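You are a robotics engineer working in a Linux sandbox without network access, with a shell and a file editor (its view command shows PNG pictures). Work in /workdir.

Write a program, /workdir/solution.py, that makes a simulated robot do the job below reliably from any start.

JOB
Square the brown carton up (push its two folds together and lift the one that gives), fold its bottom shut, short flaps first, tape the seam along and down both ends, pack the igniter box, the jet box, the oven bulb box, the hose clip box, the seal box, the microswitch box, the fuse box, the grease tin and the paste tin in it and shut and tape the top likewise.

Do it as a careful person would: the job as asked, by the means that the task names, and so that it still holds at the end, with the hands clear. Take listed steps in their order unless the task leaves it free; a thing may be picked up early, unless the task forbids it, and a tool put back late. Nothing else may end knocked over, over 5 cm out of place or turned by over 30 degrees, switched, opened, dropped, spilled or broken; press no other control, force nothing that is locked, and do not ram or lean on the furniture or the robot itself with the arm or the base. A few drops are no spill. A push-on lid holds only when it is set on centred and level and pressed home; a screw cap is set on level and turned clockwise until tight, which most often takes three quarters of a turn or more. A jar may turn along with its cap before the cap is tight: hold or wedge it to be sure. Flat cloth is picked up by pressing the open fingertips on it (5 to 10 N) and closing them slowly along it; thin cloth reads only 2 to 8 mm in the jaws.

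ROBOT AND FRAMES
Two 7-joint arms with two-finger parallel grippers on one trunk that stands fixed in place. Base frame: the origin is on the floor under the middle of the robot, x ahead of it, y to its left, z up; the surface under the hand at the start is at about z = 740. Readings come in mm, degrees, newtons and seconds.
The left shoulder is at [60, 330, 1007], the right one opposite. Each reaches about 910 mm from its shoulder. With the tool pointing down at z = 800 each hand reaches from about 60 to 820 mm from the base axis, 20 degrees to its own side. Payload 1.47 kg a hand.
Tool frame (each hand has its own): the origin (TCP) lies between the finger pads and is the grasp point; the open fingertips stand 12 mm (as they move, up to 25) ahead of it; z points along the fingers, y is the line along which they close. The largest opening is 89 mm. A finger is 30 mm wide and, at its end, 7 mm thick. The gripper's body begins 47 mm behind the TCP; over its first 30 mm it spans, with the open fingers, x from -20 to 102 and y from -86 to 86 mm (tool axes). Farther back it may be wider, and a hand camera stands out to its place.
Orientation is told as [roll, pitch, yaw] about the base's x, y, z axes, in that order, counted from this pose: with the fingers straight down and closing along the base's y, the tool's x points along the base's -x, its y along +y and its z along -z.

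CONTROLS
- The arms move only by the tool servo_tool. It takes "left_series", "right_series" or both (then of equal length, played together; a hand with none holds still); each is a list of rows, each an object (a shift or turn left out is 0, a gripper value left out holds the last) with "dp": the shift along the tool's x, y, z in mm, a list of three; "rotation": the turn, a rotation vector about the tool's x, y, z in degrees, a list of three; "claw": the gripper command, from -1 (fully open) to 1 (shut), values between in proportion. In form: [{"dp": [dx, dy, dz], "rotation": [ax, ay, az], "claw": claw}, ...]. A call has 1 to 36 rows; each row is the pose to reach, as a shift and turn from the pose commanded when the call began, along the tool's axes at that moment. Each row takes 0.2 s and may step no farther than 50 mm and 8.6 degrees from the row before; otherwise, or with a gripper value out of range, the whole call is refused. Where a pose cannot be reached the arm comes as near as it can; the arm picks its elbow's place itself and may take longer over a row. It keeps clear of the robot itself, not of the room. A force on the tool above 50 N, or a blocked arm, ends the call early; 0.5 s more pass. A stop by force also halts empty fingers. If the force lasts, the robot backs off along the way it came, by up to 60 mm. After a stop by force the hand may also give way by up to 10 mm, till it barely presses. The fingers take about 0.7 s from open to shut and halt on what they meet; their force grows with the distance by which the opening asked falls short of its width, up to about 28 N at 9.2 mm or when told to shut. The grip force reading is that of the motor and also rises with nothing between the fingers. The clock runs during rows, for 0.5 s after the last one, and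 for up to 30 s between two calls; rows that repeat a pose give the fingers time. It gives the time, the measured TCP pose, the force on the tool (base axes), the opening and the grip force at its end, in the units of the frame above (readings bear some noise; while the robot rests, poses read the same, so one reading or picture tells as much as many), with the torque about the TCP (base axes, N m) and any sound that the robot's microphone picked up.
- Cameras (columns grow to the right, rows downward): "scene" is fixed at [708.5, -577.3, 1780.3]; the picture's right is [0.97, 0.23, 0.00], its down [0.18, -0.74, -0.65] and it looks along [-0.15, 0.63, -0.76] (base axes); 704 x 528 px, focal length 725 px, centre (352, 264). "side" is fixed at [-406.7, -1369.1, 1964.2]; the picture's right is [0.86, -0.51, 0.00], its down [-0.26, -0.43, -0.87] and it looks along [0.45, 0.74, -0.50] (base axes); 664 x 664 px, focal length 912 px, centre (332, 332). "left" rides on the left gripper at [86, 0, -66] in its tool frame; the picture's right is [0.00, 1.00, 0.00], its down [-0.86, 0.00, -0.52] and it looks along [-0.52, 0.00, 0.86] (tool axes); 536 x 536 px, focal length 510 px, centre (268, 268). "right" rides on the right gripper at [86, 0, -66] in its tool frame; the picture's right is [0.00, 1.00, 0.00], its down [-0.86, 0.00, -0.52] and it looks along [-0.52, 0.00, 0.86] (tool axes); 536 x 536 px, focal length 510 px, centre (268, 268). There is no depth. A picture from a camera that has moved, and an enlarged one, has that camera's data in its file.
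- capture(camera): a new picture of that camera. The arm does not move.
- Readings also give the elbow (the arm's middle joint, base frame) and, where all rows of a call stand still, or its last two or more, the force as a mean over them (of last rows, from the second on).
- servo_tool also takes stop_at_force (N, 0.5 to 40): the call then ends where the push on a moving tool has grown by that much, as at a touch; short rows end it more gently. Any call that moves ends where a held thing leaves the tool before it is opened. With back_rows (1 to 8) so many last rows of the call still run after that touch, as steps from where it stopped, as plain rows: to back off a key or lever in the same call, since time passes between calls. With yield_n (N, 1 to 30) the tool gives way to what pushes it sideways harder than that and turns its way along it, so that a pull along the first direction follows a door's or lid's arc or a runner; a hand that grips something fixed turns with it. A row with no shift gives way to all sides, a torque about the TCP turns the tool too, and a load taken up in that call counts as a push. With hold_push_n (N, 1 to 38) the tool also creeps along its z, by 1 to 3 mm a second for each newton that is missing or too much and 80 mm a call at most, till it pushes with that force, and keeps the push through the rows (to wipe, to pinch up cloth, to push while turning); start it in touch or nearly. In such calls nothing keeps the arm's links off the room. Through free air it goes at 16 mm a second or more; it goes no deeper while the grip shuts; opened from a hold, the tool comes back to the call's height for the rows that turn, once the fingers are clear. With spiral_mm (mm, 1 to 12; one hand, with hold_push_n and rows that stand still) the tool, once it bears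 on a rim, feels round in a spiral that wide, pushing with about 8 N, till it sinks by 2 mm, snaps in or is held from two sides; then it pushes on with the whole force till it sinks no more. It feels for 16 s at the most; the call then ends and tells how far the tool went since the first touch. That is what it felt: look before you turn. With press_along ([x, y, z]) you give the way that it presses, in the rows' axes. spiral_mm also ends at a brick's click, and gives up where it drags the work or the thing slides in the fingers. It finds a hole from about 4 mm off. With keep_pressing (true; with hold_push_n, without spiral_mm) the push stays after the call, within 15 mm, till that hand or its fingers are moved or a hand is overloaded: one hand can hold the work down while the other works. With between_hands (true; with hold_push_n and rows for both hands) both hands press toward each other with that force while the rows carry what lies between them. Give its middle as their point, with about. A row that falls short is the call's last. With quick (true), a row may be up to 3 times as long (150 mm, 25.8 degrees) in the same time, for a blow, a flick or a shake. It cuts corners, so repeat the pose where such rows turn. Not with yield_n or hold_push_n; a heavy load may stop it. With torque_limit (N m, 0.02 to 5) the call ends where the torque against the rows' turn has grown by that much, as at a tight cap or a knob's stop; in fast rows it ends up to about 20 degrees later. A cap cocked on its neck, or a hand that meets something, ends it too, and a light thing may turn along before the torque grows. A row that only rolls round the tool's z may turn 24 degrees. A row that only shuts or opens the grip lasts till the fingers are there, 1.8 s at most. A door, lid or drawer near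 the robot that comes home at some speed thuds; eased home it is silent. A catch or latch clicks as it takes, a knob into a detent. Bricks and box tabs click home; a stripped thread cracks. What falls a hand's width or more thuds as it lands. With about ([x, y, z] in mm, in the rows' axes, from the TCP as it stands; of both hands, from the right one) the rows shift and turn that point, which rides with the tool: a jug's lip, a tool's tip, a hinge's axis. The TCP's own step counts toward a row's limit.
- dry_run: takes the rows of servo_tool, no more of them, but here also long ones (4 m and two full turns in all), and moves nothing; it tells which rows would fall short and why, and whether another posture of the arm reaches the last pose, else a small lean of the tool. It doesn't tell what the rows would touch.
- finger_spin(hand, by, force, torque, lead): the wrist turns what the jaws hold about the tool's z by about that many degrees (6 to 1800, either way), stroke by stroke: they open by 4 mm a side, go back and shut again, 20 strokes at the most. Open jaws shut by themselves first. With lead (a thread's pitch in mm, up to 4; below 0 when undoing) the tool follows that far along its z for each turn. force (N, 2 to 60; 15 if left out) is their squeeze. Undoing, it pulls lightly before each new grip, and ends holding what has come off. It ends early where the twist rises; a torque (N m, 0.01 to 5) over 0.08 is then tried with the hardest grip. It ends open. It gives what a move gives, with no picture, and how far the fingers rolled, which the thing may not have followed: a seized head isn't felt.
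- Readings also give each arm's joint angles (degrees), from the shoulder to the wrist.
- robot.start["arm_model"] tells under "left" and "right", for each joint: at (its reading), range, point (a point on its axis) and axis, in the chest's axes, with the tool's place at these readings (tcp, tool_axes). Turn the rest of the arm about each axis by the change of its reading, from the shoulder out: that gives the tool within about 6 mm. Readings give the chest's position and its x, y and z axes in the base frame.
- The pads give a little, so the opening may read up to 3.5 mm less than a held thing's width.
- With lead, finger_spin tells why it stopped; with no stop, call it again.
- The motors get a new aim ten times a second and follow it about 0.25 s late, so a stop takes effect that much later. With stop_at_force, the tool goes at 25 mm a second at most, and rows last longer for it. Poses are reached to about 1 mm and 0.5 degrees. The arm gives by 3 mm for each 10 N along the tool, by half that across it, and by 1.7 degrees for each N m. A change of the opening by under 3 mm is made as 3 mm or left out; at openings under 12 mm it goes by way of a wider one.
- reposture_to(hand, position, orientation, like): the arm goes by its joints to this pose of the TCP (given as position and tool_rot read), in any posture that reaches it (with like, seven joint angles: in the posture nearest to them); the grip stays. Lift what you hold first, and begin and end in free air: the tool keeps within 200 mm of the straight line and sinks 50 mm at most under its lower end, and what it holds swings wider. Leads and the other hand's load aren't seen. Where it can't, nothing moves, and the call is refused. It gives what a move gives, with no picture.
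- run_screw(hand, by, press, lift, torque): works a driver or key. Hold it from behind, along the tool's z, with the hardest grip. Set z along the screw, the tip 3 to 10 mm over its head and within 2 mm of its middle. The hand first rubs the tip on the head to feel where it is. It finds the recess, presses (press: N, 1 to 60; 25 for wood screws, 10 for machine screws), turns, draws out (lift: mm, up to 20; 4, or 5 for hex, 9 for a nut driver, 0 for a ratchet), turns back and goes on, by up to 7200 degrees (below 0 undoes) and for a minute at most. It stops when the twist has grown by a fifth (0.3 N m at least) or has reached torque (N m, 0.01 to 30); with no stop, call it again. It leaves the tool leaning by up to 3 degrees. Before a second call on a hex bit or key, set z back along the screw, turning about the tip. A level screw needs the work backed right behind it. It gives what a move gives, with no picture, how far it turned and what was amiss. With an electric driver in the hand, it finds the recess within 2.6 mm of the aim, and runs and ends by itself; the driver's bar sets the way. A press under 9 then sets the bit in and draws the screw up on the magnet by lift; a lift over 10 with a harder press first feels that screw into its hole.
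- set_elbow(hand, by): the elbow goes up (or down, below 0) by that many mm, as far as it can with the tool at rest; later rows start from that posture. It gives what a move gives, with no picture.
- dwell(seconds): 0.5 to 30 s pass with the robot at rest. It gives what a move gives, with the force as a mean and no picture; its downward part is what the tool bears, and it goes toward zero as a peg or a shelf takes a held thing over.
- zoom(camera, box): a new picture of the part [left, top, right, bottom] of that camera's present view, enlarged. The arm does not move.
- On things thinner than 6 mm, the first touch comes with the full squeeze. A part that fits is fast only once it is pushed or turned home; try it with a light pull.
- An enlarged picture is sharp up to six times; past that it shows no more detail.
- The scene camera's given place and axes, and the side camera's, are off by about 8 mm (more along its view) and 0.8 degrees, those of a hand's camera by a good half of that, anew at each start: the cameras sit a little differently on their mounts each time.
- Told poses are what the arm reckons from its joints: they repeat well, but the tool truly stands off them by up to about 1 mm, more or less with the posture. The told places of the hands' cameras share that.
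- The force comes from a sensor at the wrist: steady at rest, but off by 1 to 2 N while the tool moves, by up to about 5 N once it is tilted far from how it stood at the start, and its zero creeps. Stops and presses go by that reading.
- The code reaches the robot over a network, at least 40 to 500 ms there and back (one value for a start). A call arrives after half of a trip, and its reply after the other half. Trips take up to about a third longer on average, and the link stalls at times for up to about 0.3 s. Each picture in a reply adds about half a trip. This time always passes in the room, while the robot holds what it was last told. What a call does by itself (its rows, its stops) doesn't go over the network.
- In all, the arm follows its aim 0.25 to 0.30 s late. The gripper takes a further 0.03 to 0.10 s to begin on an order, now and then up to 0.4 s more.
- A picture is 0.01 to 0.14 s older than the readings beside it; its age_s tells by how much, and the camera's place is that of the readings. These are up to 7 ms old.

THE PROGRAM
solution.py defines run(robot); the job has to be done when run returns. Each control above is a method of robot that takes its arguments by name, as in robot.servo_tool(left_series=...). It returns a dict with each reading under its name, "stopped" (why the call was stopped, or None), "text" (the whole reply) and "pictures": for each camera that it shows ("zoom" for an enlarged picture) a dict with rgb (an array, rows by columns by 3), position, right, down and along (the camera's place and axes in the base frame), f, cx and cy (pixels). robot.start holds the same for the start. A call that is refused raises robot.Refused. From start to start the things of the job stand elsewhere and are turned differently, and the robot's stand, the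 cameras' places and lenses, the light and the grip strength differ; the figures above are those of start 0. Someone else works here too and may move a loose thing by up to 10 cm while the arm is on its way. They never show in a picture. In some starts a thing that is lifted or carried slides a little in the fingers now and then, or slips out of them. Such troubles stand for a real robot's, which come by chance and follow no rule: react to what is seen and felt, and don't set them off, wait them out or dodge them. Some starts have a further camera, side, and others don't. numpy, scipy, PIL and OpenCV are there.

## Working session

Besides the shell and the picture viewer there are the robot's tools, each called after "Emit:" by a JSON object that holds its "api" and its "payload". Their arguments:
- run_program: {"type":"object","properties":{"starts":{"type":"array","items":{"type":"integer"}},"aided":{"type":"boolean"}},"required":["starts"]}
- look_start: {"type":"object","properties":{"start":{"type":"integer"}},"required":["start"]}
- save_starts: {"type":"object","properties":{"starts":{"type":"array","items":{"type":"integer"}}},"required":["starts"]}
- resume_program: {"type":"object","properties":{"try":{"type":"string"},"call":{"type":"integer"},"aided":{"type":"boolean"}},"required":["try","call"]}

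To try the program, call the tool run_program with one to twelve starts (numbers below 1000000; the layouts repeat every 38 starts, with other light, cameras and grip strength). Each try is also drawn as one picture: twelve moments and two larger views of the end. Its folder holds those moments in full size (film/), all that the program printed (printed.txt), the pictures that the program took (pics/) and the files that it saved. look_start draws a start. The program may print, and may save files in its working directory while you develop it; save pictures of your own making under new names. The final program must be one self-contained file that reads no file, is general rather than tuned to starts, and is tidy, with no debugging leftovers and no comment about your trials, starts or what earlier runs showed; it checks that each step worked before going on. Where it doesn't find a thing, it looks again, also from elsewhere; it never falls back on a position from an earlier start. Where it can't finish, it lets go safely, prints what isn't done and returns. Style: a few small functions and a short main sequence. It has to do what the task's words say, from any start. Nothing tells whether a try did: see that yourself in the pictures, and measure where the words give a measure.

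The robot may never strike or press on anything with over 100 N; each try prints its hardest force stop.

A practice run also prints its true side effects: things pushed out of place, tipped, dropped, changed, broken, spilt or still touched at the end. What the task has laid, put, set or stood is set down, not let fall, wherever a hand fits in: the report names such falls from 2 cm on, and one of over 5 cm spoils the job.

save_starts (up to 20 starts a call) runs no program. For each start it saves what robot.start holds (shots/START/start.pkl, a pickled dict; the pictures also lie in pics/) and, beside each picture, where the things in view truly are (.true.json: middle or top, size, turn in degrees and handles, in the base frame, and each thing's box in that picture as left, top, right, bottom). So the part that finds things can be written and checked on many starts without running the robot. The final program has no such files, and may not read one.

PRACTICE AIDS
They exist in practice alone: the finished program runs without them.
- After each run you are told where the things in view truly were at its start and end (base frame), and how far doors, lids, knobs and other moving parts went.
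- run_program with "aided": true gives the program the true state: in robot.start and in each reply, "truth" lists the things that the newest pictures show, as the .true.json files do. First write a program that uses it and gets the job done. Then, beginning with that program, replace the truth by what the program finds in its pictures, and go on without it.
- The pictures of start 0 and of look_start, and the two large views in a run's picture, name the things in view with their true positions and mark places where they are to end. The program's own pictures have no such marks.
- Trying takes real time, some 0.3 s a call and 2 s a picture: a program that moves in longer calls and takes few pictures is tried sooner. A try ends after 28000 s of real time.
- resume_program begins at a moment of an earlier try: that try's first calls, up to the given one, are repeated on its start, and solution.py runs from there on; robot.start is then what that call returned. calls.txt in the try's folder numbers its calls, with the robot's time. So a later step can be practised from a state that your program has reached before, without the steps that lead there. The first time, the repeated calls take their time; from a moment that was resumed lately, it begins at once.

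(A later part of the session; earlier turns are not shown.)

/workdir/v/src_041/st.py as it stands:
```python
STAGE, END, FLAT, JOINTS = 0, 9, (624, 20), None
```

```bash
cd /workdir && cat src/p6.py && cat b.sh
```

```text
# ---------------------------------------------------------------- the job

Room = collections.namedtuple("Room", "flat gun board")     # the carton as it lay, the gun's place, the board


def find_things(bot):
    bot.park("right")
    bot.lift("left")
    place = seek(bot, "left", "carton", carton_shape(FLAT), TINTED_TAN, vec(550, 75, 180), 220, 60, 580)
    bot.gains["left"] = balance(bot.look("left"), place)
    flat = find_carton(bot, Carton(place, FLAT))
    gun = find_gun(bot, vec(flat.place[0], flat.place[1] - 280, 0))
    return Room(flat, gun, find_board(bot.robot.start["pictures"]["scene"], flat))


def bench(flat, forward, yaw=165):
    """Where to work: on the ground that the flat carton leaves free, and in good reach of both hands."""
    near = min(flat.at(a, c, 0)[0] for a in (-126, 126) for c in (-185, 185))
    return vec(max(near + 80, np.clip(flat.place[0] + forward, 485, 540)), flat.place[1] - 45, yaw)


def bring(bot, box, place):
    if np.hypot(*(box.place - place)[:2]) < 20 and abs(box.place[2] - place[2]) < 6:
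        return box
    return work(bot, box, Carton(place, box.form), shift)


def stand_up(bot, box, room):
    box = work(bot, box, Carton(box.place, Form("on end", OPEN, OPEN)), square_up)
    box = work(bot, box, Carton(bench(room.flat, -20, 180), Form("up", OPEN, OPEN)), tumble, 0, 20, 27)
    return bring(bot, box, bench(room.flat, 70))


def fold_shut(bot, box, _):
    box = work(bot, box, box.with_flaps((89, box.form.upper[1])), fold_short_flaps)
    return work(bot, box, box.with_flaps(HALF_SHUT), fold_long_flaps)


def seal(bot, box, room):
    """Tapes the seam till the tape reaches well down both ends."""
    for _ in range(3):
        box = bring(bot, box, bench(room.flat, 70 if box.form.lower == OPEN else 90))
        box = work(bot, box, box.with_flaps(SHUT), tape, room.gun)
        lengths = [tape_length(bot, box, end) for end in (1, -1)]
        say("LENGTHS", lengths)  #D
        if min(lengths) > 35:
            return box
    raise Trouble("the tape does not reach down both ends")


def turn_upright(bot, box, room):
    x, y, _ = bench(room.flat, 30) - 34 * box.a
    midway = vec(x, y, np.clip(180 - y / 7, 165, 195))      # turned so that neither wrist comes near its shoulder
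    box = work(bot, box, Carton(midway, Form("on end", SHUT, OPEN)), tumble, 0, 2, 35)
    return work(bot, box, Carton(bench(room.flat, -20, 175), Form("up", OPEN, SHUT)), tumble, 26, 20, 57)


def fill(bot, box, room):
    """Packs the items. To get at one that lies on or under a flap, it raises the flaps and moves the carton aside."""
    packer, site, aside = Packer(bot, box, room.flat, room.board), box.place, box.place + 50 * box.c
    for _ in range(4 * len(ITEMS)):
        stuck = packer.stuck(box)
        drop.box = box  #D
        if stuck: say("STUCK", stuck)  #D
        if stuck and box.form.upper == SPREAD:
            box = bring(bot, work(bot, box, box.with_flaps(OPEN), fold_long_flaps), aside)
        elif stuck and stuck[0] not in packer.pieces:
            raise Trouble(f"the {stuck[0]} was not found")
        elif not stuck and box.form.upper == OPEN:
            box = bring(bot, box, site)
            box = work(bot, box, box.with_flaps(SPREAD), spread_long_flaps)
        elif not packer.waiting():
            watch(bot, "left", box.at(0, 0, 40), 330, -60); inside(box)  #D
            return find_carton(bot, box)
        else:
            try:
                packer.move(box, (stuck or packer.waiting())[0])
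            except Trouble as trouble:
                print(f"packing: {trouble}")
                log(bot, f"TROUBLE {trouble} {bot.pose('left')[0].round()}")  #D
                bot.let_go()
                packer.pieces.clear()
                box = find_carton(bot, box)
    raise Trouble("not packed: " + ", ".join(packer.waiting()))


def run(robot):
    bot = Bot(robot)
    steps = [("square the carton up", stand_up), ("fold its bottom shut", fold_shut), ("tape its bottom", seal),
             ("turn it upright", turn_upright), ("pack it", fill), ("fold its top shut", fold_shut), ("tape its top", seal)]
    try:
        if RESUME: room, box = resume(bot, steps)  #D
        else:  #D
          room = find_things(bot)  #F        room = find_things(bot)
          box = room.flat  #F        box = room.flat
        while steps:
            if not stage(bot, room, box, 7 - len(steps)): break  #D
            box = steps[0][1](bot, box, room)
            steps.pop(0)
    except (Trouble, robot.Refused) as trouble:
        print(f"Stopped, because {trouble}. Not done: " + ", ".join(name for name, _ in steps))
        log(bot, f"TROUBLE FINAL {trouble}")  #D
        bot.let_go()
    with contextlib.suppress(Trouble):
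        bot.park(*HANDS)
#!/bin/bash
# b.sh [run dir, stage [end]] : dev build (resume from that run's saved state)
cd /workdir/src
python3 - "$@" > st.py <<'P'
import sys,os
a=sys.argv[1:]
print('RESUME =', open(f'../runs/{a[0]}/state{a[1]}.pkl','rb').read() if a else None)
print('STAGE, END, JOINTS, CHEAT =', (int(a[1]) if a else 0, int(a[2]) if len(a)>2 else int(os.environ.get('END',99)), os.environ.get('JOINTS'), bool(os.environ.get('CHEAT'))))
print('DROPS =', os.environ.get('DROPS','{}'))
P
cat p1.py p2.py p3.py p4.py p5.py p6.py dbg.py model.py m4.py st.py > ../solution.py; python3 -m py_compile ../solution.py
```

```bash
cd /workdir && cat src/p3.py && cat src/dbg.py
```

```text
# ---------------------------------------------------------------- the carton

class Carton:
    """The carton in some form and place. In its frame a runs toward the robot and c across to the right."""

    def __init__(self, place, form):
        self.place, self.form = place, form
        self.a, self.c = heading(place[2]), heading(place[2] + 90)
        self.top = BOTTOM_UP if form.lower == OPEN else UPRIGHT
        self.middle = HALF_LONG if form.stand == "on end" else self.top - HIGH / 2 - CARD / 2

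    def at(self, a, c, height):
        return put(vec(a, c, height), self.place)

    def covers(self, point):
        offset = vec(*(point - self.place)[:2], 0)
        return abs(offset @ self.a) < HALF_LONG and abs(offset @ self.c) < HALF_WIDE

    def with_flaps(self, upper):
        return Carton(self.place, self.form._replace(upper=upper))


def find_carton(bot, *guesses):
    """Which of the guessed cartons is there, and where exactly."""
    for twist, distance in ((100, 450), (40, 500), (-70, 520), (100, 600)):
        view = watch(bot, "left", guesses[0].at(0, 0, guesses[0].middle + 30), distance, twist)
        matches = [view.find(carton_shape(guess.form), TAN, guess.place, 120, 24) for guess in guesses]
        for match, guess in zip(matches, guesses): judge("carton", match, guess.form)  #D
        best = int(np.argmax([match.score for match in matches]))
        if CHEAT: return cheat(bot, guesses[0], matches[0])  #D
        if matches[best].score > SURE["carton"]:
            return Carton(matches[best].place, guesses[best].form)
    raise Trouble("the carton was not found in the form that it should have")


def work(bot, box, goal, step, *details):
    """Does a step that should make the carton into goal; looks whether it did, and tries again if not."""
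    for _ in range(3):
        try:
            step(bot, box, goal, *details)
        except Trouble as trouble:
            print(f"{step.__name__}: {trouble}")
            log(bot, f"TROUBLE {trouble}")  #D
            bot.back_off()
        bot.park("right")
        box = find_carton(bot, goal, box)
        if box.form == goal.form:
            return box
    raise Trouble("the carton did not take the form that it should have")


def square_up(bot, flat, _):
    """Pushes the folds together till the carton opens, bends it past square and stands it on a short wall."""
    def folds(left, right, left_tilt, right_tilt, depth):
        corner = vec(-15, 0, tip(36) - depth)
        return dict(left=placed(left, leaning(flat.c, left_tilt), corner),
                    right=placed(right, leaning(-flat.c, right_tilt), corner))

    def level(gap, height, tilt=0):
        return folds(flat.at(0, -gap / 2, height), flat.at(0, gap / 2, height), tilt, tilt, 0)

    def bent(foot, long_slope, short_slope, left_tilt, right_tilt):
        left = flat.at(0, foot - LONG * cos(long_slope), 5 + LONG * sin(long_slope))
        right = flat.at(0, foot + WIDE * cos(short_slope), 5 + WIDE * sin(short_slope))
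        squeeze = 3 * unit(right - left)
        return folds(left + squeeze, right - squeeze, left_tilt, right_tilt, 14)

    bot.fly(above(level(320, 0), TABLE + 250), level(382, 3, -8), level(305, 100), bent(-100, 75, 53, 10, 30),
            bent(-65, 82, 7, 15, 18), widths=dict(left=36, right=36))
    bot.move(level(320, 64))
    bot.move(level(320, 18, -8), level(386, 18, -8), level(382, 18, -8), step=6)    # this makes room for the fingers
    bot.approach(level(382, 3, -8))
    log(bot, "at folds")  #D
    bot.move(level(368, 2, -6), level(353, 2), level(353, 79), level(305, 102), step=6)
    log(bot, "popped")  #D
    bot.move(level(305, 88), step=4)        # the carton meets the table, and the fingers slide farther down the folds
    log(bot, "sunk")  #D
    bot.move(bent(0, 35, 55, 0, 0), bent(-45, 55, 60, 10, 15), bent(-100, 75, 53, 10, 30), step=10)
    bot.wait(8)
    log(bot, "bent")  #D
    bot.move(bent(-75, 88, 38, 10, 30), step=8)
    log(bot, "38")  #D
    bot.move(bent(-65, 88, 20, 15, 28), step=8)
    log(bot, "20")  #D
    bot.move(bent(-65, 82, 7, 15, 18), step=8)
    log(bot, "stood")  #D
    bot.move(dict(left=shifted(bot.aim["left"], -45 * flat.c - 12 * Z), right=shifted(bot.aim["right"], 45 * flat.c)), step=3)
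    log(bot, "off")  #D
    bot.lift(*HANDS)


def clasp(point, across, roll, gap):
    """Both hands' poses with the fingertips on the long walls, rolled about the line between them."""
    down, corner = turned(across, roll) @ -Z, vec(-15, 0, tip(72))
    return {hand: placed(point - (HALF_WIDE + gap) * inward, leaning(inward, 31, down), corner)
            for hand, inward in (("left", across), ("right", -across))}


def tumble(bot, start, end, a, up, least):
    """Lifts the carton between the hands, rolls it a quarter turn away from the robot and sets it down.

    a and up tell where the hands take it, from the middle of its walls; they begin rolled by least or more."""
    first, last = start.at(a, 0, start.middle + up), end.at(-up, 0, end.middle + a)
    top = [vec(*point[:2], TABLE + 210) for point in (first, last)]
    roll = next((roll for roll in range(least, 75, 2) if all(
        stretch(hand, pose) < REACH for hand, pose in clasp(top[1], end.c, roll - 90, 30).items())), 75)
    beside, clear = clasp(first, start.c, roll, 30), clasp(last, end.c, roll - 90, 18)
    path = [clasp(top[0] + k * (top[1] - top[0]), unit(start.c + k * (end.c - start.c)), roll - 90 * k, -6)
            for k in np.linspace(0, 1, 19)]
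    bot.fly(above(beside), beside, clasp(first, start.c, roll, -6), *path, clear, above(clear), widths=dict(left=72, right=72))
    bot.approach(beside)
    bot.move(clasp(first, start.c, roll, -6), step=5)
    log(bot, f"clasped {roll}")  #D
    bot.move(*path, clasp(last + 15 * Z, end.c, roll - 90, -6), step=15)
    log(bot, "rolled")  #D
    bot.move(clasp(last, end.c, roll - 90, -6), step=4)
    log(bot, "down")  #D
    bot.move(clear, step=6)
    bot.lift(*HANDS)


def shift(bot, start, end):
    """Takes the carton between the hands and sets it down a little aside."""
    def both(box, gap, up=0):
        return clasp(box.at(0, 0, box.middle + 25 + up), box.c, 15, gap)

    bot.fly(above(both(start, 30)), both(start, 30), both(end, 18), widths=dict(left=72, right=72))
    bot.approach(both(start, 30))
    bot.move(both(start, -6), both(start, -6, 6), both(end, -6, 6), step=5, turn=3)
    log(bot, "shifted")  #D
    bot.move(both(end, -6), both(end, 18), step=5)
    bot.lift(*HANDS)


def fold_short_flaps(bot, box, _):
    """Folds both short flaps in at once, and so far past level that they spring back to level."""
    top, hinge, reach, past = box.top, LONG / 2 + CARD / 2, 50, 62

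    def both(a, height):
        return {hand: eased(hand, placed(box.at(end * a, 0, top - 4 + height), axes(-Z, -box.a if end < 0 else box.a), tip(0) * Z))
                for hand, end in (("left", 1), ("right", -1))}

    arc = [both(hinge + 17 - reach * sin(angle), reach * cos(angle)) for angle in (-15, 0, 20, 40, 60)]
    deep = both(hinge - 15 - reach * cos(past), -reach * sin(past))
    bot.fly(above(arc[0], TABLE + top + 125), arc[0], deep, widths=dict(left=0, right=0))
    bot.approach(arc[0])
    bot.move(*arc[1:], both(70, 0), both(70, -30), step=6)
    bot.move(deep, step=5, stop_at_force=8)
    bot.wait(6)
    log(bot, "short")  #D
    bot.move(both(70, -30), both(70, 30), both(110, 100), step=10)
    bot.lift(*HANDS)
    log(bot, "short rest")  #D


def fold_long_flaps(bot, box, goal):
    """Folds both long flaps inward, so far that they spring back to the goal's angle."""
    top, start, end = box.top, box.form.upper[1] - 17, 20 + 1.24 * goal.form.upper[1]

    def both(angle, away=0):
        poses = {}
        for hand, outward in (("left", -box.c), ("right", box.c)):
            flap, rotation = Z * cos(angle) - outward * sin(angle), leaning(-outward, 30)
            point = 50 * flap if angle > -30 else FLAP * flap + 20 * rotation[:, 2]     # a low flap rides on the shank
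            point = box.at(0, 0, top - CARD / 2) + (HALF_WIDE - CARD / 2 + away) * outward + point
            poses[hand] = placed(point + 2 * (outward * cos(angle) + Z * sin(angle)), rotation, vec(-15, 0, tip(0)))
        return poses

    outside = both(start, 20 if start < -30 else 5)
    bot.fly(above(outside, TABLE + top + 125), outside, both(end), widths=dict(left=0, right=0))
    bot.approach(outside)
    bot.move(*map(both, np.linspace(start, end, 10)), step=6)
    bot.wait(4)
    log(bot, "long")  #D
    bot.lift(*HANDS)
    log(bot, "long rest")  #D


def spread_long_flaps(bot, box, _):
    """Bends both long flaps outward, so that a hand fits into the carton."""
    def both(out, height):
        return {hand: eased(hand, placed(box.at(0, side * (WIDE / 2 + out), UPRIGHT + height),
                                         leaning(-side * box.c, 15), tip(0) * Z))
                for hand, side in (("left", -1), ("right", 1))}

    bot.fly(above(both(-30, 110)), both(42, -14), widths=dict(left=0, right=0))
    bot.move(both(-30, 110))
    bot.approach(both(-30, 52))
    bot.move(both(-5, 50), both(15, 40), both(32, 22), both(42, 0), both(42, -14), step=6)
    bot.wait(5)
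    log(bot, "spread")  #D
    bot.move(both(42, 0), both(30, 30), both(10, 100), step=10)
    bot.lift(*HANDS)
    log(bot, "spread rest")  #D


def say(*a):
    with open('log.txt', 'a') as f: print(*a, file=f)

def T(r): return {t['name'].replace('brown carton ', ''): t for t in r['truth']}
def log(b, tag=''):
    r = b.last; t = T(r) if 'truth' in r else {}; c = t.get('brown carton')
    s = ' '.join(f"{k.replace('bottom','b').replace('top','t').replace(' flap','').replace(' ','_')}={v['now']:.0f}" for k, v in t.items() if 'now' in v and (abs(v['now'] - 90) > 2.5 if 'wall' in k else abs(v['now']) > 2 and abs(v['now'] - 90.3) > 1.5))
    for h in HANDS:
        e = b.pose(h)[0] - b.aim[h][0]; a = np.degrees(Rot.from_matrix(b.pose(h)[1] @ b.aim[h][1].T).magnitude())
        if np.linalg.norm(e) > 6 or a > 3: s += f' ERR-{h[0]}{np.round(e).astype(int).tolist()}/{a:.0f}'
    if r['left_elbow'][1] > 400 or r['right_elbow'][1] < -480: s += f" ELB{r['left_elbow']}{r['right_elbow']}"
    extra = [l[:330] for l in r['text'].split('\n') if not l.startswith(('time_s', 'left_', 'right_', 'chest', 'left joints', 'right joints'))]
    if JOINTS: s += ' J' + str([round(x) for x in r[JOINTS + '_joint angles']])
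    f = lambda h: ','.join(f'{x:.0f}' for x in b.force(h))
    say(f"#{COUNT(b)} {tag} F {f('left')} | {f('right')} {s}", (*[round(x) for x in c['centre']], round(c['yaw']), round(c['tilt'])) if c else '', *extra)
def COUNT(b): return round(b.last['time_s'])
JOINTS = None
def snap(b, point, r, cams=('side',)):
    for cam in cams:
        try: p = b.robot.capture(camera=cam)['pictures'][cam]
        except b.robot.Refused: continue
        d = point - p['position']; z = d @ p['along']; u, v, k = p['cx'] + p['f'] * (d @ p['right']) / z, p['cy'] + p['f'] * (d @ p['down']) / z, p['f'] * r / z
        b.robot.zoom(camera=cam, box=[int(max(0, u - k)), int(max(0, v - k)), int(u + k), int(v + k)])
def record(b, before, part):
    import pickle
    with open('rec.pkl', 'ab') as f:
        for h in part: pickle.dump((h, before[0][h + '_joint angles'], before[1][h], part[h], b.last[h + '_joint angles'], b.last[h + '_elbow'], b.last['stopped'], b.last['time_s']), f)

SEEN = {}
def keep(b, hand, reply):
    import pickle
    SEEN.clear(); SEEN.update(T(reply) if 'truth' in reply else {}); SEEN['n'] = keep.n = getattr(keep, 'n', 0) + 1
    p = dict(reply['pictures'][hand], gains=b.gains[hand]); p['rgb'] = cv2.imencode('.png', p['rgb'])[1]
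    with open('looks.pkl', 'ab') as f: pickle.dump(('look', keep.n, hand, p, b.mounts[hand].copy(), dict(SEEN), b.pose(hand), b.last['time_s']), f)
def true_place(name, like, form=None):
    if name == 'tape gun': name = 'red tape gun'
    if name != 'carton':
        t = SEEN.get(name); return t and vec(*t['centre'][:2], like[2] if 'tin' in name else like[2] + wrap(t['yaw'] - like[2], 180))
    c, k = SEEN.get('brown carton'), SEEN.get('back wall')
    if not c: return None
    p = vec(*c['centre'])
    if p[2] < 750: return vec(*(p + 75 * heading(c['yaw']))[:2], like[2] + wrap(c['yaw'] - 90 - like[2], 180))
    if k: q = vec(*k['centre']); return vec(*((p + q) / 2)[:2], like[2] + wrap(bearing(q - p) - 90 - like[2], 180))
    yaw = like[2] + wrap(c['yaw'] - like[2], 90)
    return vec(*(p + 76.8 * heading(yaw + 90) * np.sign((vec(*like[:2], 0) - p) @ heading(yaw + 90)))[:2], yaw)
def judge(name, match, form=None):
    import pickle
    t = true_place(name, match.place, form); e = None if t is None else match.place - t
    with open('looks.pkl', 'ab') as f: pickle.dump(('fit', SEEN['n'], name, form and tuple(form), match.score, match.place, t), f)
    if name in ITEMS and not form and (match.score < 0.8 and (e is None or abs(e).max() > 20) or match.score > 0.95 and e is not None and abs(e).max() < 2.5): return
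    say(f"   see {SEEN['n']} {name} {form[1:] if form else ''} {match.score:.2f}", match.place.round() if e is None else 'err %.1f %.1f %.1f' % tuple(e))
def cheat(b, guess, match):
    t = true_place('carton', guess.place)
    return Carton(match.place if t is None or abs(match.place - t).max() < 6 else t, guess.form)
def inside(box):
    for k, t in SEEN.items():
        if k in ITEMS: d = vec(*t['centre']) - box.at(0, 0, 0); say('  in', k, np.round([d @ box.a, d @ box.c, d[2] - ITEMS[k].size[2] / 2]), ITEMS[k].slot, t.get('tilt'))

def drop(bot, stations):
    """dev: opens the fingers on the way, where the hand first comes within DROPS[0] of the goal"""
    drop.n = getattr(drop, 'n', 0) + 1
    if drop.n not in DROPS: return
    path = route(bot.aim, stations[:-1], 22, 7, {h: bot.joints(h)[6] for h in HANDS})['left']; box = drop.box
    k = next((i for i, (p, r) in enumerate(path) if (p - box.at(0, 0, 0)) @ box.c > DROPS[drop.n]), len(path) - 1)
    bot.play(dict(left=path[:k + 1])); bot.carrying = None; bot.grip('left', 89)
    raise Slipped('dropped at %s' % ((path[k][0] - box.at(0, 0, 0)) @ turned(Z, box.place[2])).round())
```

```bash
cd /workdir && cat src/p1.py
```

```text
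"""Square a flat carton up, shut and tape its bottom, pack nine things in it, shut and tape its top."""
import collections
import contextlib
import functools
import itertools

import cv2
import numpy as np
from scipy.ndimage import gaussian_filter1d, map_coordinates
from scipy.optimize import least_squares
from scipy.spatial.transform import Rotation as Rot

X, Y, Z = np.eye(3)
TABLE = 740.0
CLEAR = TABLE + 305                     # a hand this high passes over everything
DOWN = np.diag([-1.0, 1.0, -1.0])       # the tool's axes at roll = pitch = yaw = 0
HANDS = ("left", "right")
SHOULDER = {"left": np.array([60.0, 330, 1007]), "right": np.array([60.0, -330, 1007])}
WRIST, WRIST_OFFSET = 247.0, 76.0       # from the TCP back to the wrist, and from there aside to the forearm
REACH = 632.0                           # from the shoulder to the forearm's end, with the elbow still bent


class Trouble(Exception):
    """A step did not work."""


class Slipped(Trouble):
    """What a hand carried has left it."""


# ---------------------------------------------------------------- geometry

def vec(*values):
    return np.array(values, float)


def unit(v):
    return np.asarray(v, float) / np.linalg.norm(v)


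def cos(degrees):
    return np.cos(np.radians(degrees))


def sin(degrees):
    return np.sin(np.radians(degrees))


def turned(axis, degrees):
    return Rot.from_rotvec(unit(axis) * degrees, degrees=True).as_matrix()


def heading(degrees):
    return vec(cos(degrees), sin(degrees), 0)


def bearing(v):
    return np.degrees(np.arctan2(v[1], v[0]))


def wrap(angle, period=360):
    return (angle + period / 2) % period - period / 2


def block(xs, ys, zs, spacing):
    spans = [np.linspace(*span, int(np.ptp(span) / spacing) + 2) for span in (xs, ys, zs)]
    return np.stack(np.meshgrid(*spans), -1).reshape(-1, 3)


def axes(z, x):
    """Tool axes with the fingers along z and the camera on the side x."""
    z = unit(z)
    x = unit(x - z * (x @ z))
    return np.c_[x, np.cross(z, x), z]


def leaning(inward, tilt, down=-Z):
    """Tool axes with the fingers tilted toward inward and the camera on the outer side."""
    return axes(down * cos(tilt) + inward * sin(tilt), -inward)


def tip(width):
    """How far the fingertips stand ahead of the TCP at an opening."""
    return np.interp(width, [0, 30, 44, 58, 75, 89], [24.5, 24.3, 23, 21, 17, 12])


def placed(point, rotation, local):
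    """The pose that brings a point of the tool to a point of the room."""
    return point - rotation @ local, rotation


def shifted(pose, by):
    return pose[0] + by, pose[1]


def apart(one, other):
    """How far two poses differ, in mm plus five for each degree."""
    return np.linalg.norm(one[0] - other[0]) + 5 * np.degrees(Rot.from_matrix(one[1].T @ other[1]).magnitude())


def stretch(hand, pose):
    """How far the arm has to stretch for a pose."""
    arm = pose[0] - WRIST * pose[1][:, 2] - SHOULDER[hand]
    return np.hypot(arm @ pose[1][:, 2], np.linalg.norm(np.cross(arm, pose[1][:, 2])) - WRIST_OFFSET)


def eased(hand, pose, pivot=tip(0) * Z):
    """The pose, tilted about a point of the tool toward the shoulder as far as the arm's reach needs."""
    point = pose[0] + pose[1] @ pivot
    axis = np.cross(pose[1] @ (pivot + WRIST * Z), point - SHOULDER[hand])
    for tilt in range(60):
        tilted = placed(point, turned(axis, tilt) @ pose[1], pivot)
        if stretch(hand, tilted) < REACH:
            break
    return tilted


def above(poses, height=CLEAR):
    return {hand: eased(hand, (vec(*p[:2], max(height, p[2])), r)) for hand, (p, r) in poses.items()}


def swing_twist(hand, pose):
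    """A pose as position, swing away from straight down and twist of the wrist from its middle."""
    position, rotation = pose
    axis = np.cross(-Z, rotation[:, 2])
    swing = axis / max(np.linalg.norm(axis), 1e-9) * np.arccos(np.clip(-rotation[2, 2], -1, 1))
    camera = bearing(Rot.from_rotvec(-swing).apply(rotation[:, 0]))
    outward = bearing(position - WRIST * rotation[:, 2] - SHOULDER[hand])
    return np.r_[position, np.degrees(swing), outward + wrap(camera - outward)], outward


def straight(hand, start, goal, seventh=0):
    """Both ends of a straight move, with the twist counted so that the last joint (now at seventh) stays in range."""
    (a, outward), (b, _) = swing_twist(hand, start), swing_twist(hand, goal)
    twist = seventh * (1 if hand == "left" else -1)
    if min(abs(twist), abs(a[6] - outward)) > 130:
        a[6] = outward + twist + wrap(a[6] - outward - twist)
    if apart((0, start[1]), (0, goal[1])) < 80:
        b[6] = a[6] + wrap(b[6] - a[6])
    return a, b


def route(start, goals, step, turn, seventh=None):
    """Lists of poses, by hand, that lead straight through the goals at step mm and turn degrees a row."""
    paths = {hand: [] for hand in goals[0]}
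    for goal in goals:
        ends = {hand: straight(hand, start[hand], goal[hand], seventh[hand] if seventh else 0) for hand in paths}
        count = max(max(np.linalg.norm((b - a)[:3]) / step, (np.linalg.norm((b - a)[3:6]) + abs(b[6] - a[6])) / turn)
                    for a, b in ends.values())
        for hand, (a, b) in ends.items():
            paths[hand] += [(v[:3], Rot.from_rotvec(v[3:6], degrees=True).as_matrix() @ turned(Z, v[6] + 180) @ DOWN)
                            for v in np.linspace(a, b, int(count) + 2)[1:]]
        start, seventh = goal, None
    return paths


# ---------------------------------------------------------------- motion

class Arm:
    """An arm's kinematics, to foresee the postures through which its controller will take it."""

    def __init__(self, hand, model, chest):
        self.hand, self.side = hand, 1 if hand == "left" else -1
        self.at, self.limits, self.axes = (np.array(model[key]) for key in ("at", "range", "axis"))
        self.points = np.array([*model["point"], model["tcp"]]) + chest
        self.tool = Rot.from_matrix(np.array(model["tool_axes"]).T).as_matrix()

    def chain(self, joints):
        """A point on each joint's axis and last the TCP, the joints' axes, and the tool's axes."""
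        frames = [np.eye(3)]
        for turn in Rot.from_rotvec(self.axes * (joints - self.at)[:, None], degrees=True).as_matrix():
            frames.append(frames[-1] @ turn)
        links = np.einsum("kij,kj->ki", frames[1:], np.diff(self.points, axis=0))
        return (np.cumsum([self.points[0], *links], axis=0), np.einsum("kij,kj->ki", frames[1:], self.axes),
                frames[-1] @ self.tool)

    def reach(self, joints, pose, rounds=6):
        """The joint angles that the least motion leads to, and by how many mm they miss the pose."""
        for _ in range(rounds):
            points, shafts, tool = self.chain(joints)
            error = np.r_[(pose[0] - points[7]) / 300, Rot.from_matrix(pose[1] @ tool.T).as_rotvec()]
            if np.linalg.norm(error) < 0.002:
                break
            rates = np.c_[np.cross(shafts, points[7] - points[:7]) / 300, shafts]
            change = np.degrees(rates @ np.linalg.solve(rates.T @ rates + 0.0003 * np.eye(6), error))
            joints = joints + change * min(1, 20 / abs(change).max())
        return joints, 300 * np.linalg.norm(error)

    def strain(self, joints, up=0 * Z):
        """Grows as a joint nears its stop, the elbow folds up, sinks or sticks out, or the tool's direction up tips over."""
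        points, _, tool = self.chain(joints)
        out = points[3, 1] - 345 if self.hand == "left" else (-470 - points[3, 1]) / 2
        margin = np.minimum(joints - self.limits[:, 0], self.limits[:, 1] - joints).min()
        return max(0, 4 * (12 - margin), 10 * (joints[3] - 168), out, (1120 - points[3, 2]) / 2, -30 - 150 * (tool @ up)[2])

    def way(self, now, goal, step):
        """Postures that lead from now to goal without the hand sinking. A wrist that turns over is held straight."""
        stages, lowest = [now, goal], min(self.chain(joints)[0][7, 2] for joints in (now, goal)) - 10
        if abs(now[4] - goal[4]) > 100:
            stages[1:1] = [np.r_[joints[:5], 10, joints[6]] for joints in stages]
        for first, last in zip(stages, stages[1:]):
            for joints in np.linspace(first, last, int((abs(last - first) / (1, 1, 1, 1, 1, 1, 3)).max() / step) + 2)[1:]:
                while self.chain(joints)[0][7, 2] < lowest and joints[3] > 60:
                    joints[3] -= 4
                yield joints

    def strains(self, first, path):
        """The strains along a path. It is run several times with a jitter, for a straight wrist may turn either way."""
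        noise = np.random.default_rng(0)
        for jitter in (0, 1, 1, 1):
            joints, straightest = first, 90
            for pose in path:
                before, (joints, miss) = joints, self.reach(joints + noise.normal(0, jitter, 7), pose)
                straightest = min(straightest, joints[5])
                yield max(5 * (miss - 1), self.strain(joints), (abs(joints - before).max() - 15) / 2)
            if straightest > 25:
                return

    def posture(self, now, path, up):
        """The posture at the path's first pose from which the arm follows the rest with the least strain."""
        twisted, outward = swing_twist(self.hand, path[0])
        best = np.inf, now
        for (fifth, sixth), inward in itertools.product([(0, 60), (0, -30), (110, 40), (-110, 40)], [0, 25, -25, 50, -50, 75]):
            seed = vec(inward - self.side * outward, 20, -inward, 100, fifth, sixth,
                       wrap(self.side * (twisted[6] - outward) - fifth))
            first = self.reach(seed, path[0], 30)[0]
            cost, twist = 0, (abs(first[2]) + abs(first[4])) / 20
            for strain in itertools.chain((self.strain(joints, up) for joints in self.way(now, first, 20)),
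                                          self.strains(first, path)):
                cost = max(cost, strain + twist)
                if cost > best[0]:
                    break
            best = min(best, (cost, first), key=lambda pair: pair[0])
            if best[0] < 4:
                break
        if best[0] > 25: say("strain", self.hand, round(best[0]), best[1].round())  #D
        return best[1]


class Bot:
    """Keeps track of both hands' commanded poses and moves them in the base frame."""

    def __init__(self, robot):
        self.robot, self.heard, self.width, self.carrying = robot, "", {}, None
        self.last = robot.start
        if "arm_model" not in self.last: import pickle; self.last = dict(robot.dwell(seconds=0.5), arm_model=pickle.loads(MODEL))  #D
        self.arms = {hand: Arm(hand, self.last["arm_model"][hand], self.last["chest position"]) for hand in HANDS}
        self.aim, self.gains = {hand: self.pose(hand) for hand in HANDS}, dict.fromkeys(HANDS, 1)
        self.mounts = {hand: calibrate(robot.start["pictures"][hand], self.pose(hand)) for hand in HANDS} if not RESUME else {}

    def pose(self, hand):
        rotation = Rot.from_euler("xyz", self.last[hand + "_tool_rot"], degrees=True).as_matrix()
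        return vec(*self.last[hand + "_position"]), rotation @ DOWN

    def joints(self, hand):
        return vec(*self.last[hand + "_joint angles"])

    def force(self, hand):
        return vec(*self.last[hand + "_wrist_force"])

    def opening(self, hand):
        return self.last[hand + "_grip_width"]

    def note(self, reply):
        self.last = reply
        if "heard" in reply["text"] and set(reply["text"].split("heard:")[1].split("\n")[0].replace(",", " ").split()) - {"rip"}: log(self, "SOUND")  #D
        self.heard += " ".join(line for line in reply["text"].splitlines() if "heard" in line)

    def wait(self, seconds):
        self.note(self.robot.dwell(seconds=seconds))

    def look(self, hand):
        reply = self.robot.capture(camera=hand)
        keep(self, hand, reply)  #D
        return View(reply["pictures"][hand], self.mounts[hand], self.gains[hand])

    def rows(self, hand, path):
        position, rotation = self.aim[hand]
        claw = {"claw": float(np.clip(1 - self.width[hand] / 44.5, -1, 1))} if hand in self.width else {}
        return [dict(dp=(rotation.T @ (p - position)).tolist(),
                     rotation=Rot.from_matrix(rotation.T @ r).as_rotvec(degrees=True).tolist(), **claw)
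                for p, r in path]

    def play(self, paths, **options):
        """Plays equally long lists of poses. Returns at a touch that was asked for; other stops raise Trouble."""
        first, count = 0, len(next(iter(paths.values())))
        while first < count:
            part = {hand: path[first:first + 36] for hand, path in paths.items()}
            before = self.last, dict(self.aim)  #D
            resting = {hand: self.pose(hand) for hand in HANDS if hand not in part}
            self.note(self.robot.servo_tool(**{hand + "_series": self.rows(hand, part[hand]) for hand in part}, **options))
            stopped = self.last["stopped"]
            record(self, before, part)  #D
            if (stopped and "as was asked" not in stopped) or "of reach" in self.last["text"]: log(self, "STOP")  #D
            for hand in resting if stopped else ():     # a stop also takes the push out of a resting hand
                paths, self.aim[hand] = {**paths, hand: [self.aim[hand]] * count}, resting[hand]
            for hand, path in part.items():
                miss = np.linalg.norm(self.pose(hand)[0] - path[-1][0]) * (hand + " hand out of reach" in self.last["text"])
                self.aim[hand] = self.pose(hand) if stopped or miss > 3 else path[-1]
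                stopped = stopped or (miss > 9 and f"the {hand} hand could not reach its goal")
            if not stopped:
                first += 36
            elif "as was asked" in stopped:
                return
            else:
                self.stop(stopped)
                first += int(np.argmin([sum(apart(self.aim[hand], part[hand][row]) for hand in part)
                                        for row in range(min(36, count - first))]))

    def stop(self, reason):
        """Raises what a stop means. It means nothing if empty fingers merely left what they had pressed on."""
        if "left the tool" not in reason:
            raise Trouble(reason)
        if self.carrying and self.last[self.carrying + "_grasp_force"] < 3 or f"{self.carrying} hand" in reason:
            self.carrying = None
            raise Slipped(reason)

    def move(self, *goals, step=40, turn=7, widths=None, **options):
        """Goes straight through the goals, each a dict of poses by hand, at step mm and turn degrees a row."""
        self.width.update(widths or {})
        self.play(route(self.aim, goals, step, turn, {hand: self.joints(hand)[6] for hand in HANDS}), **options)

    def approach(self, *goals, newtons=8, **options):
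        """A move on which nothing should be in the way."""
        self.move(*goals, step=5, stop_at_force=newtons, **options)
        if self.last["stopped"]:
            raise Trouble("something was in the hand's way")

    def grip(self, hand, width):
        self.width[hand] = width
        self.play({hand: [self.aim[hand]] * 3})

    def lift(self, *hands, height=CLEAR):
        self.move(above({hand: self.aim[hand] for hand in hands}, height), step=25)

    def press(self, hand, toward, newtons, unloaded, give):
        """Moves the hand along toward till it pushes that hard; returns how far it went. give is in mm a newton."""
        total = 0.0
        for _ in range(6):
            missing = newtons + (self.force(hand) - unloaded) @ toward
            if abs(missing) < 0.1 * newtons:
                return total
            total += give * missing
            self.move({hand: shifted(self.aim[hand], give * missing * toward)}, step=3)
            if hand == "right": log(self, f"  press {total:.1f}")  #D
        if abs(newtons + (self.force(hand) - unloaded) @ toward) > 0.4 * newtons:
            raise Trouble(f"the {hand} hand did not meet the carton")
        return total

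    def fly(self, goal, *later, widths=None):
        """Goes by the joints from one high pose to another, into a posture that suits the later goals too."""
        for hand, path in route(goal, (goal, *later), 25, 5).items():
            arm, now = self.arms[hand], self.joints(hand)
            up = GUN_GRIP[2] * (self.carrying == hand == "right")
            for joints in arm.way(now, arm.posture(now, path, up), 45):
                points, _, tool = arm.chain(joints)
                self.reposture(hand, (points[7], tool), joints)
        self.move(goal, widths=widths)

    def reposture(self, hand, pose, joints):
        orientation = Rot.from_matrix(pose[1] @ DOWN).as_euler("xyz", degrees=True)
        try:
            self.note(self.robot.reposture_to(hand=hand, position=pose[0].tolist(), orientation=orientation.tolist(),
                                              like=joints.tolist()))
        except self.robot.Refused as refusal:
            say("refused", hand, joints.round(), self.joints(hand), refusal)  #D
            return
        self.aim[hand] = pose
        if self.last["stopped"]:
            self.aim = {hand: self.pose(hand) for hand in HANDS}
            self.stop(self.last["stopped"])

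    def let_go(self):
        """Sets down what a hand carries, right where it is, and backs off."""
        hand, self.carrying = self.carrying, None
        if hand:
            with contextlib.suppress(Trouble):
                self.move({hand: shifted(self.aim[hand], (TABLE - self.aim[hand][0][2]) * Z)}, step=5, stop_at_force=4)
                self.grip(hand, self.opening(hand) + 8)
        self.back_off()

    def back_off(self):
        """Draws both hands back along their fingers and lifts them, as far as they will go."""
        low = {hand: shifted(pose, -40 * pose[1][:, 2]) for hand, pose in self.aim.items() if pose[0][2] < CLEAR}
        with contextlib.suppress(Trouble):
            self.move(low or self.aim, step=10)
        for hand in HANDS:
            with contextlib.suppress(Trouble):
                self.lift(hand)

    def park(self, *hands):
        """Lifts the hands and takes them aside."""
        self.lift(*hands)
        self.fly({hand: (vec(450, 300 if hand == "left" else -330, CLEAR + 40), axes(-Z, X)) for hand in hands})
```

```bash
cd /workdir && cat src/p2.py
```

```text
# ---------------------------------------------------------------- the things of the job

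# A colour is a list of ranges of hue, saturation and brightness.
TAN, ORANGE = [(28, 40, 0.4, 0.8, 0.1, 1)], [(14, 36, 0.6, 1, 0.42, 1)]
TINTED_TAN, CARD_RGB = [(22, 46, 0.27, 0.62, 0.35, 1)], vec(0.62, 0.488, 0.339)    # before and after the white balance
RED = [(-12, 13, 0.5, 1, 0.2, 1), (-12, 9, 0.28, 1, 0.55, 1)]
BLACK = [(-20, 340, 0, 0.33, 0, 0.25), (-20, 340, 0, 0.2, 0, 0.37)]

# Width, length and height, the slot in the carton as a and c, and the colour.
Item = collections.namedtuple("Item", "size slot colour")
ITEMS = {
    "igniter box": Item((40, 55, 36), (23, -46), [(200, 240, 0.18, 1, 0.1, 1)]),
    "jet box": Item((36, 50, 28), (-48, 48), [(37, 60, 0.5, 1, 0.3, 1), (38, 60, 0.24, 1, 0.72, 1)]),
    "oven bulb box": Item((34, 56, 34), (25, 48), [(25, 70, 0, 0.23, 0.45, 1)]),
    "hose clip box": Item((42, 52, 32), (30, 2), [(75, 143, 0.11, 1, 0.1, 1)]),
    "seal box": Item((38, 48, 26), (-52, -46), [(15, 29, 0.58, 1, 0.35, 1), (15, 28, 0.28, 1, 0.68, 1)]),
    "microswitch box": Item((36, 54, 30), (-45, 2), [(250, 335, 0.08, 1, 0.3, 1), (250, 335, 0.18, 1, 0.1, 1)]),
    "fuse box": Item((36, 46, 24), (10, -47), [(143, 198, 0.16, 1, 0.1, 1)]),
    "grease tin": Item((44, 44, 32), (-7, -1), RED),
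    "paste tin": Item((44, 44, 32), (10, 47), BLACK),
}

LONG, WIDE, HIGH, FLAP, CARD = 220.0, 150.0, 101.0, 75.0, 3.6   # between the creases; the card's thickness
HALF_LONG, HALF_WIDE = LONG / 2 + CARD, WIDE / 2 + CARD         # outside
TAPE = 48.0
BOTTOM_UP, UPRIGHT = FLAP + HIGH + 2.8, HIGH + CARD             # height of the shut face over the table

# A form of the carton: which way it stands, and the angles of the short and long flaps above and below.
Form = collections.namedtuple("Form", "stand upper lower")
OPEN, SPREAD, HALF_SHUT, SHUT = (0, 0), (0, -61), (90, 50), (90, 90)
FLAT = Form("flat", OPEN, OPEN)

# Points of the tape gun as it lies: x from the handle to the roller, z up, origin in its middle.
GUN_HEIGHT = 29.0
ROLLER, ROLLER_RADIUS = vec(141.5, -50.5, 0), 12.0
BLADE, HANDLE = vec(130, -24, 0), vec(-56, -18.5, 3)


# A shape is a list of upright prisms, each an array of its base's and its top's corners, standing on z = 0.

def slab(corner, u, v, w):
    base = corner + np.array([0 * u, u, u + v, v])
    return np.array([base, base + w])


def drum(centre, radius, height):
    base = centre + radius * np.array([heading(angle) for angle in range(0, 360, 15)])
    return np.array([base, base + height * Z])


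def gun_shape():
    return [drum(vec(34.5, 9.5, 5), 54.5, 48), drum(vec(34.5, 9.5, 53), 37, 1), drum(ROLLER + 5 * Z, ROLLER_RADIUS, 48),
            slab(vec(-154, -29.5, GUN_HEIGHT - 15), 120 * X, 22 * Y, 30 * Z)]


def carton_shape(form):
    """The carton with its seam along x, or, if it is flat or on end, with its upper flaps toward -x."""
    side = WIDE * heading(2 if form.stand == "flat" else 90)
    corners = np.array([0 * X, LONG * X, LONG * X + side, side]) - (LONG * X + side) / 2
    panels = []
    for k in range(4):
        run = corners[(k + 1) % 4] - corners[k]
        along, out = unit(run), np.cross(unit(run), Z)
        panels.append(slab(corners[k] - HIGH / 2 * Z, run, HIGH * Z, CARD * out))
        for up, angles in ((Z, form.upper), (-Z, form.lower)):
            angle = angles[1 - k % 2]
            hinge = corners[k] + 3 * along + CARD / 2 * out + (HIGH / 2 - CARD * (k % 2)) * up
            thick = CARD * (out * cos(angle) + up * sin(angle))
            panels.append(slab(hinge - thick / 2, run - 6 * along, FLAP * (up * cos(angle) - out * sin(angle)), thick))
    if form.upper == SHUT:
        panels.append(slab(vec(-HALF_LONG, -TAPE / 2, (HIGH + CARD) / 2), 2 * HALF_LONG * X, TAPE * Y, Z))
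    panels = np.array(panels) @ {"flat": np.c_[Z, X, Y], "on end": np.c_[-Z, Y, X]}.get(form.stand, np.eye(3))
    return list(panels - panels[..., 2].min() * Z)


# ---------------------------------------------------------------- seeing

LENS, SIGHT = vec(86, 0, -66), unit(vec(-0.52, 0, 0.86))    # a hand's camera in its tool frame
FINGER_OUTLINE = [((14.7, 52.4, 0), (14.7, 52.4, 10)), ((14.8, 52, 11.5), (14.8, 47, 11.5)),
                  ((11.5, 44.5, 11.2), (-10.5, 44.5, 11.2)), ((-12.4, 43.7, 9), (-12.4, 43.7, -6))]
DEVCAL = False  #D
SURE = {"carton": 0.8, "tape gun": 0.8, "item": 0.95}       # scores from which a match is trusted
Match = collections.namedtuple("Match", "score place")      # a place is x, y and yaw


def put(points, place):
    return points @ turned(Z, place[2]).T + vec(place[0], place[1], TABLE)


def outline(shape, eye, spacing):
    """Points on those edges of a shape that can be seen from eye, and the edges' directions."""
    edges = [(ring[k - 1], ring[k]) for prism in shape for ring in prism for k in range(len(ring))]
    edges += [pair for prism in shape if prism.shape[1] == 4 for pair in zip(*prism)]
    first, last = np.array(edges).transpose(1, 0, 2)
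    lengths = np.linalg.norm(last - first, axis=1)
    marks = np.arange(spacing / 2, lengths.sum(), spacing)
    edge = np.searchsorted(lengths.cumsum(), marks)
    directions = ((last - first) / lengths[:, None])[edge]
    points = last[edge] - directions * (lengths.cumsum()[edge] - marks)[:, None]
    seen = np.ones(len(points), bool)
    for base, top in shape:
        rise, anchors = top[0] - base[0], np.r_[base, base[:1], top[:1]]
        normals = np.r_[np.cross(base - np.roll(base, 1, 0), rise), [rise, rise]]
        normals /= np.linalg.norm(normals, axis=1)[:, None] * np.sign(
            np.sum(normals * (anchors - (base + top).mean(0) / 2), axis=1))[:, None]
        outside, rate = points @ normals.T - np.sum(normals * anchors, axis=1) + 0.3, (eye - points) @ normals.T + 1e-9
        seen &= np.where(rate < 0, -outside / rate, 0).max(1).clip(0) >= np.where(rate > 0, -outside / rate, 1).min(1)
    return points[seen], directions[seen]


class View:
    """A hand camera's picture. mount is how far the camera sits off its told place, in its own axes.

    gains balance its colours. Shapes are sought on the table, or on the plane through the pose ground."""

    def __init__(self, picture, mount, gains=1, ground=(TABLE * Z, np.eye(3))):
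        self.focus, self.centre = picture["f"], vec(picture["cx"], picture["cy"]) - 0.5
        self.frame = ground[1].T @ np.array([picture[key] for key in ("right", "down", "along")], float).T
        self.position = (vec(*picture["position"]) - ground[0]) @ ground[1] + TABLE * Z + self.frame @ mount
        self.rgb = cv2.GaussianBlur(np.float32(picture["rgb"] / 255 * gains).clip(0, 1), (0, 0), 0.9)
        self.hsv = cv2.cvtColor(self.rgb, cv2.COLOR_RGB2HSV)
        self.hsv[..., 0] = (self.hsv[..., 0] + 20) % 360 - 20
        slopes = np.gradient(np.log(self.rgb + 0.1), axis=(1, 0))
        energy = [sum(((cos(angle) * slopes[0] + sin(angle) * slopes[1]) ** 2).transpose(2, 0, 1))
                  for angle in range(0, 180, 15)]
        self.edges = np.sqrt(np.float32(energy - 3 * np.roll(energy, 6, 0)).clip(0))   # by the direction across them
        self.barred = []    # solids in which nothing is sought
        self.raw = picture["rgb"]  #D

    def project(self, points):
        local = (points - self.position) @ self.frame
        return self.centre + self.focus * local[..., :2] / local[..., 2:].clip(20)

    def coloured(self, colour):
        return np.float32(np.any([cv2.inRange(self.hsv, vec(*span[::2]), vec(*span[1::2])) for span in colour], 0))

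    def sample(self, layers, layer, pixels, beyond):
        """The layers' values at pixels; beyond stands in for what lies off the picture."""
        column, row = np.moveaxis(pixels.round().astype(int), -1, 0)
        height, width = layers.shape[1:]
        inside = (column > 2) & (column < width - 3) & (row > 2) & (row < height - 3)
        return np.where(inside, layers[layer, row.clip(0, height - 1), column.clip(0, width - 1)], beyond)

    def trace(self, shape, place, spacing):
        """A placed shape's visible edge points, the direction across each in the picture, and its layer of edges."""
        points, directions = outline(shape, (self.position - put(0 * Z, place)) @ turned(Z, place[2]), spacing)
        run = self.project(put(points + directions, place)) - self.project(put(points, place))
        angles = np.degrees(np.arctan2(run[:, 0], -run[:, 1]))
        return points, np.c_[cos(angles), sin(angles)], (angles / 15).round().astype(int) % 12

    def search(self, shape, colour, guess, reach, swing, blur):
        """Tries places within reach mm and swing degrees of guess, blur pixels apart; returns the best, spread out."""
        middles = np.concatenate([np.broadcast_to(prism.mean((0, 1)), prism.shape).reshape(-1, 3) for prism in shape])
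        corners = np.concatenate([prism.reshape(-1, 3) for prism in shape])
        inner = np.r_[0.25 * corners + 0.75 * middles, 0.7 * corners + 0.3 * middles]
        outer = (corners - corners.mean(0)) * (1.7, 1.7, 1) + corners.mean(0)
        step = blur * np.linalg.norm(put(corners.mean(0), guess) - self.position) / self.focus
        radius = np.linalg.norm(corners[:, :2], axis=1).max()
        shifts = np.array([(x, y, 0) for x, y in itertools.product(*[ticks(reach, step)] * 2)])[:, None]
        marks = np.array([cv2.blur(cv2.dilate(edges / (edges + 0.04), np.ones((blur, blur))), (blur, blur)) for edges in self.edges])
        likeness = cv2.blur(self.coloured(colour), (blur, blur))[None]
        scores, yaws = [], guess[2] + ticks(swing, np.degrees(step / radius))
        for yaw in yaws:
            place = vec(*guess[:2], yaw)
            points, _, layer = self.trace(shape, place, radius / 10)
            scores.append(sum(weight * self.sample(*maps, self.project(put(local, place) + shifts), 0.25).mean(1)
                              for weight, maps, local in ((1, (marks, layer), points), (0.5, (likeness, 0), inner),
                                                          (-0.3, (likeness, 0), outer))))
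        if self.barred:
            scores = np.array(scores) - (gaps(put(0 * Z, guess) + shifts[:, 0], self.barred) < 0)
        best = []
        for index in np.argsort(-np.max(scores, 0))[:300]:
            place = vec(*guess[:2] + shifts[index, 0, :2], yaws[np.argmax(scores, 0)[index]])
            if len(best) < 3 and all(np.hypot(*(place - other.place)[:2]) > 2.5 * step for other in best):
                best.append(Match(np.max(scores, 0)[index], place))
        return best, step, np.degrees(step / radius)

    def snap(self, shape, place, span):
        """Pairs points of the shape's edges with the strongest edge within span pixels; tells how far off these lie."""
        radius = max(np.linalg.norm(prism[..., :2], axis=-1).max() for prism in shape)
        points, across, layer = self.trace(shape, place, radius / 25)
        offsets, pixels = np.arange(-span, span + 0.1, 0.25), self.project(put(points, place))
        probes = pixels[:, None] + offsets[:, None] * across[:, None]
        strength = map_coordinates(self.edges, [layer[:, None] + 0 * offsets, probes[..., 1], probes[..., 0]], order=1)
        strength = gaussian_filter1d(strength, 3, axis=1, mode="nearest")
        peak = (strength * np.exp(-(offsets / span) ** 2 / 2))[:, 1:-1] * (np.diff(np.sign(np.diff(strength)), axis=1) < 0)
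        found = peak.max(1) > 0.015
        return points[found], across[found], probes[found, peak[found].argmax(1) + 1]

    def find(self, shape, colour, guess, reach, swing):
        """The place near guess where the shape matches the picture best."""
        rough, step, turn = self.search(shape, colour, guess, reach, swing, 11)
        place = max((self.search(shape, colour, match.place, 1.3 * step, min(swing, max(1.3 * turn, 8)), 3)[0][0]
                     for match in rough), key=lambda match: match.score).place
        for span in (3, 2):
            points, across, pixels = self.snap(shape, place, span)

            def misses(change):
                offsets = np.sum((self.project(put(points, place + change)) - pixels) * across, axis=1)
                return np.r_[np.arctan(offsets), change / 20]
            place = place + least_squares(misses, np.zeros(3)).x
        return Match(self.search(shape, colour, place, 0, 0, 3)[0][0].score, place)


def ticks(span, step):
    return np.linspace(-span, span, 2 * int(np.ceil(span / step)) + 1)


def watch(bot, hand, target, distance, twist):
    """A view of the target; twist is the side from which it is seen, counted from the far side."""
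    rotation, focus = axes(-Z, heading(bearing(target - SHOULDER[hand]) + twist)), LENS + distance * SIGHT
    bot.fly({hand: eased(hand, placed(target, rotation, focus), focus)}, widths={hand: 89})
    return bot.look(hand)


def seek(bot, hand, name, shape, colour, guess, reach, swing, distance):
    """The place of a thing that is thought to be near guess; looks from several sides if need be."""
    side, middle = 1 if hand == "left" else -1, np.mean([prism.mean((0, 1)) for prism in shape], 0)
    for twist, farther in ((100, 0), (40, 60), (-70, 100), (100, 160)):
        view = watch(bot, hand, put(middle, guess), distance + farther, side * twist)
        match = view.find(shape, colour, guess, reach, swing)
        judge(name, match)  #D
        if match.score > SURE[name]:
            return match.place
    raise Trouble(f"the {name} was not found")


def balance(view, place):
    """The gains that give the flat carton at this place its known colour."""
    column, row = view.project(put(block((-40, 40), (-120, 120), (7, 7), 10), place)).astype(int).clip(0, len(view.rgb) - 1).T
    return CARD_RGB / np.median(view.rgb[row, column], 0)


def calibrate(picture, pose):
    """By how much a hand's camera sits off its told place, from where it sees the outline of its open fingers."""
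    view = View(picture, np.zeros(3), ground=pose)
    line = np.concatenate([np.linspace(first, last, 14)[1:-1] for first, last in FINGER_OUTLINE])
    points = np.array([line, line * (1, -1, 1)]) + TABLE * Z
    run = np.diff(view.project(points).reshape(2, -1, 12, 2), axis=2)[:, :, :1].repeat(12, 2).reshape(2, -1, 2)
    outward = run[..., ::-1] / np.linalg.norm(run, axis=2, keepdims=True) * [[(-1, 1)], [(1, -1)]]
    mount, brightness = np.zeros(3), np.log(view.hsv[..., 2] + 0.05)
    for reach, step in ((12, 1), (2.5, 0.4), (0.8, 0.1)):
        mounts = mount + np.array(list(itertools.product(ticks(reach, step), repeat=3)))
        pixels = view.project(points - (mounts @ view.frame.T)[:, None, None])
        outside, inside = (map_coordinates(brightness, (pixels + (1 + 3 * step) * way * outward).T[::-1], order=1, mode="nearest").T
                           for way in (1, -1))
        scores = np.tanh(outside - inside).mean((1, 2))
        mount = mounts[scores.argmax()]
    if DEVCAL: return mount, scores.max(), view, points, outward  #D
    return mount
```

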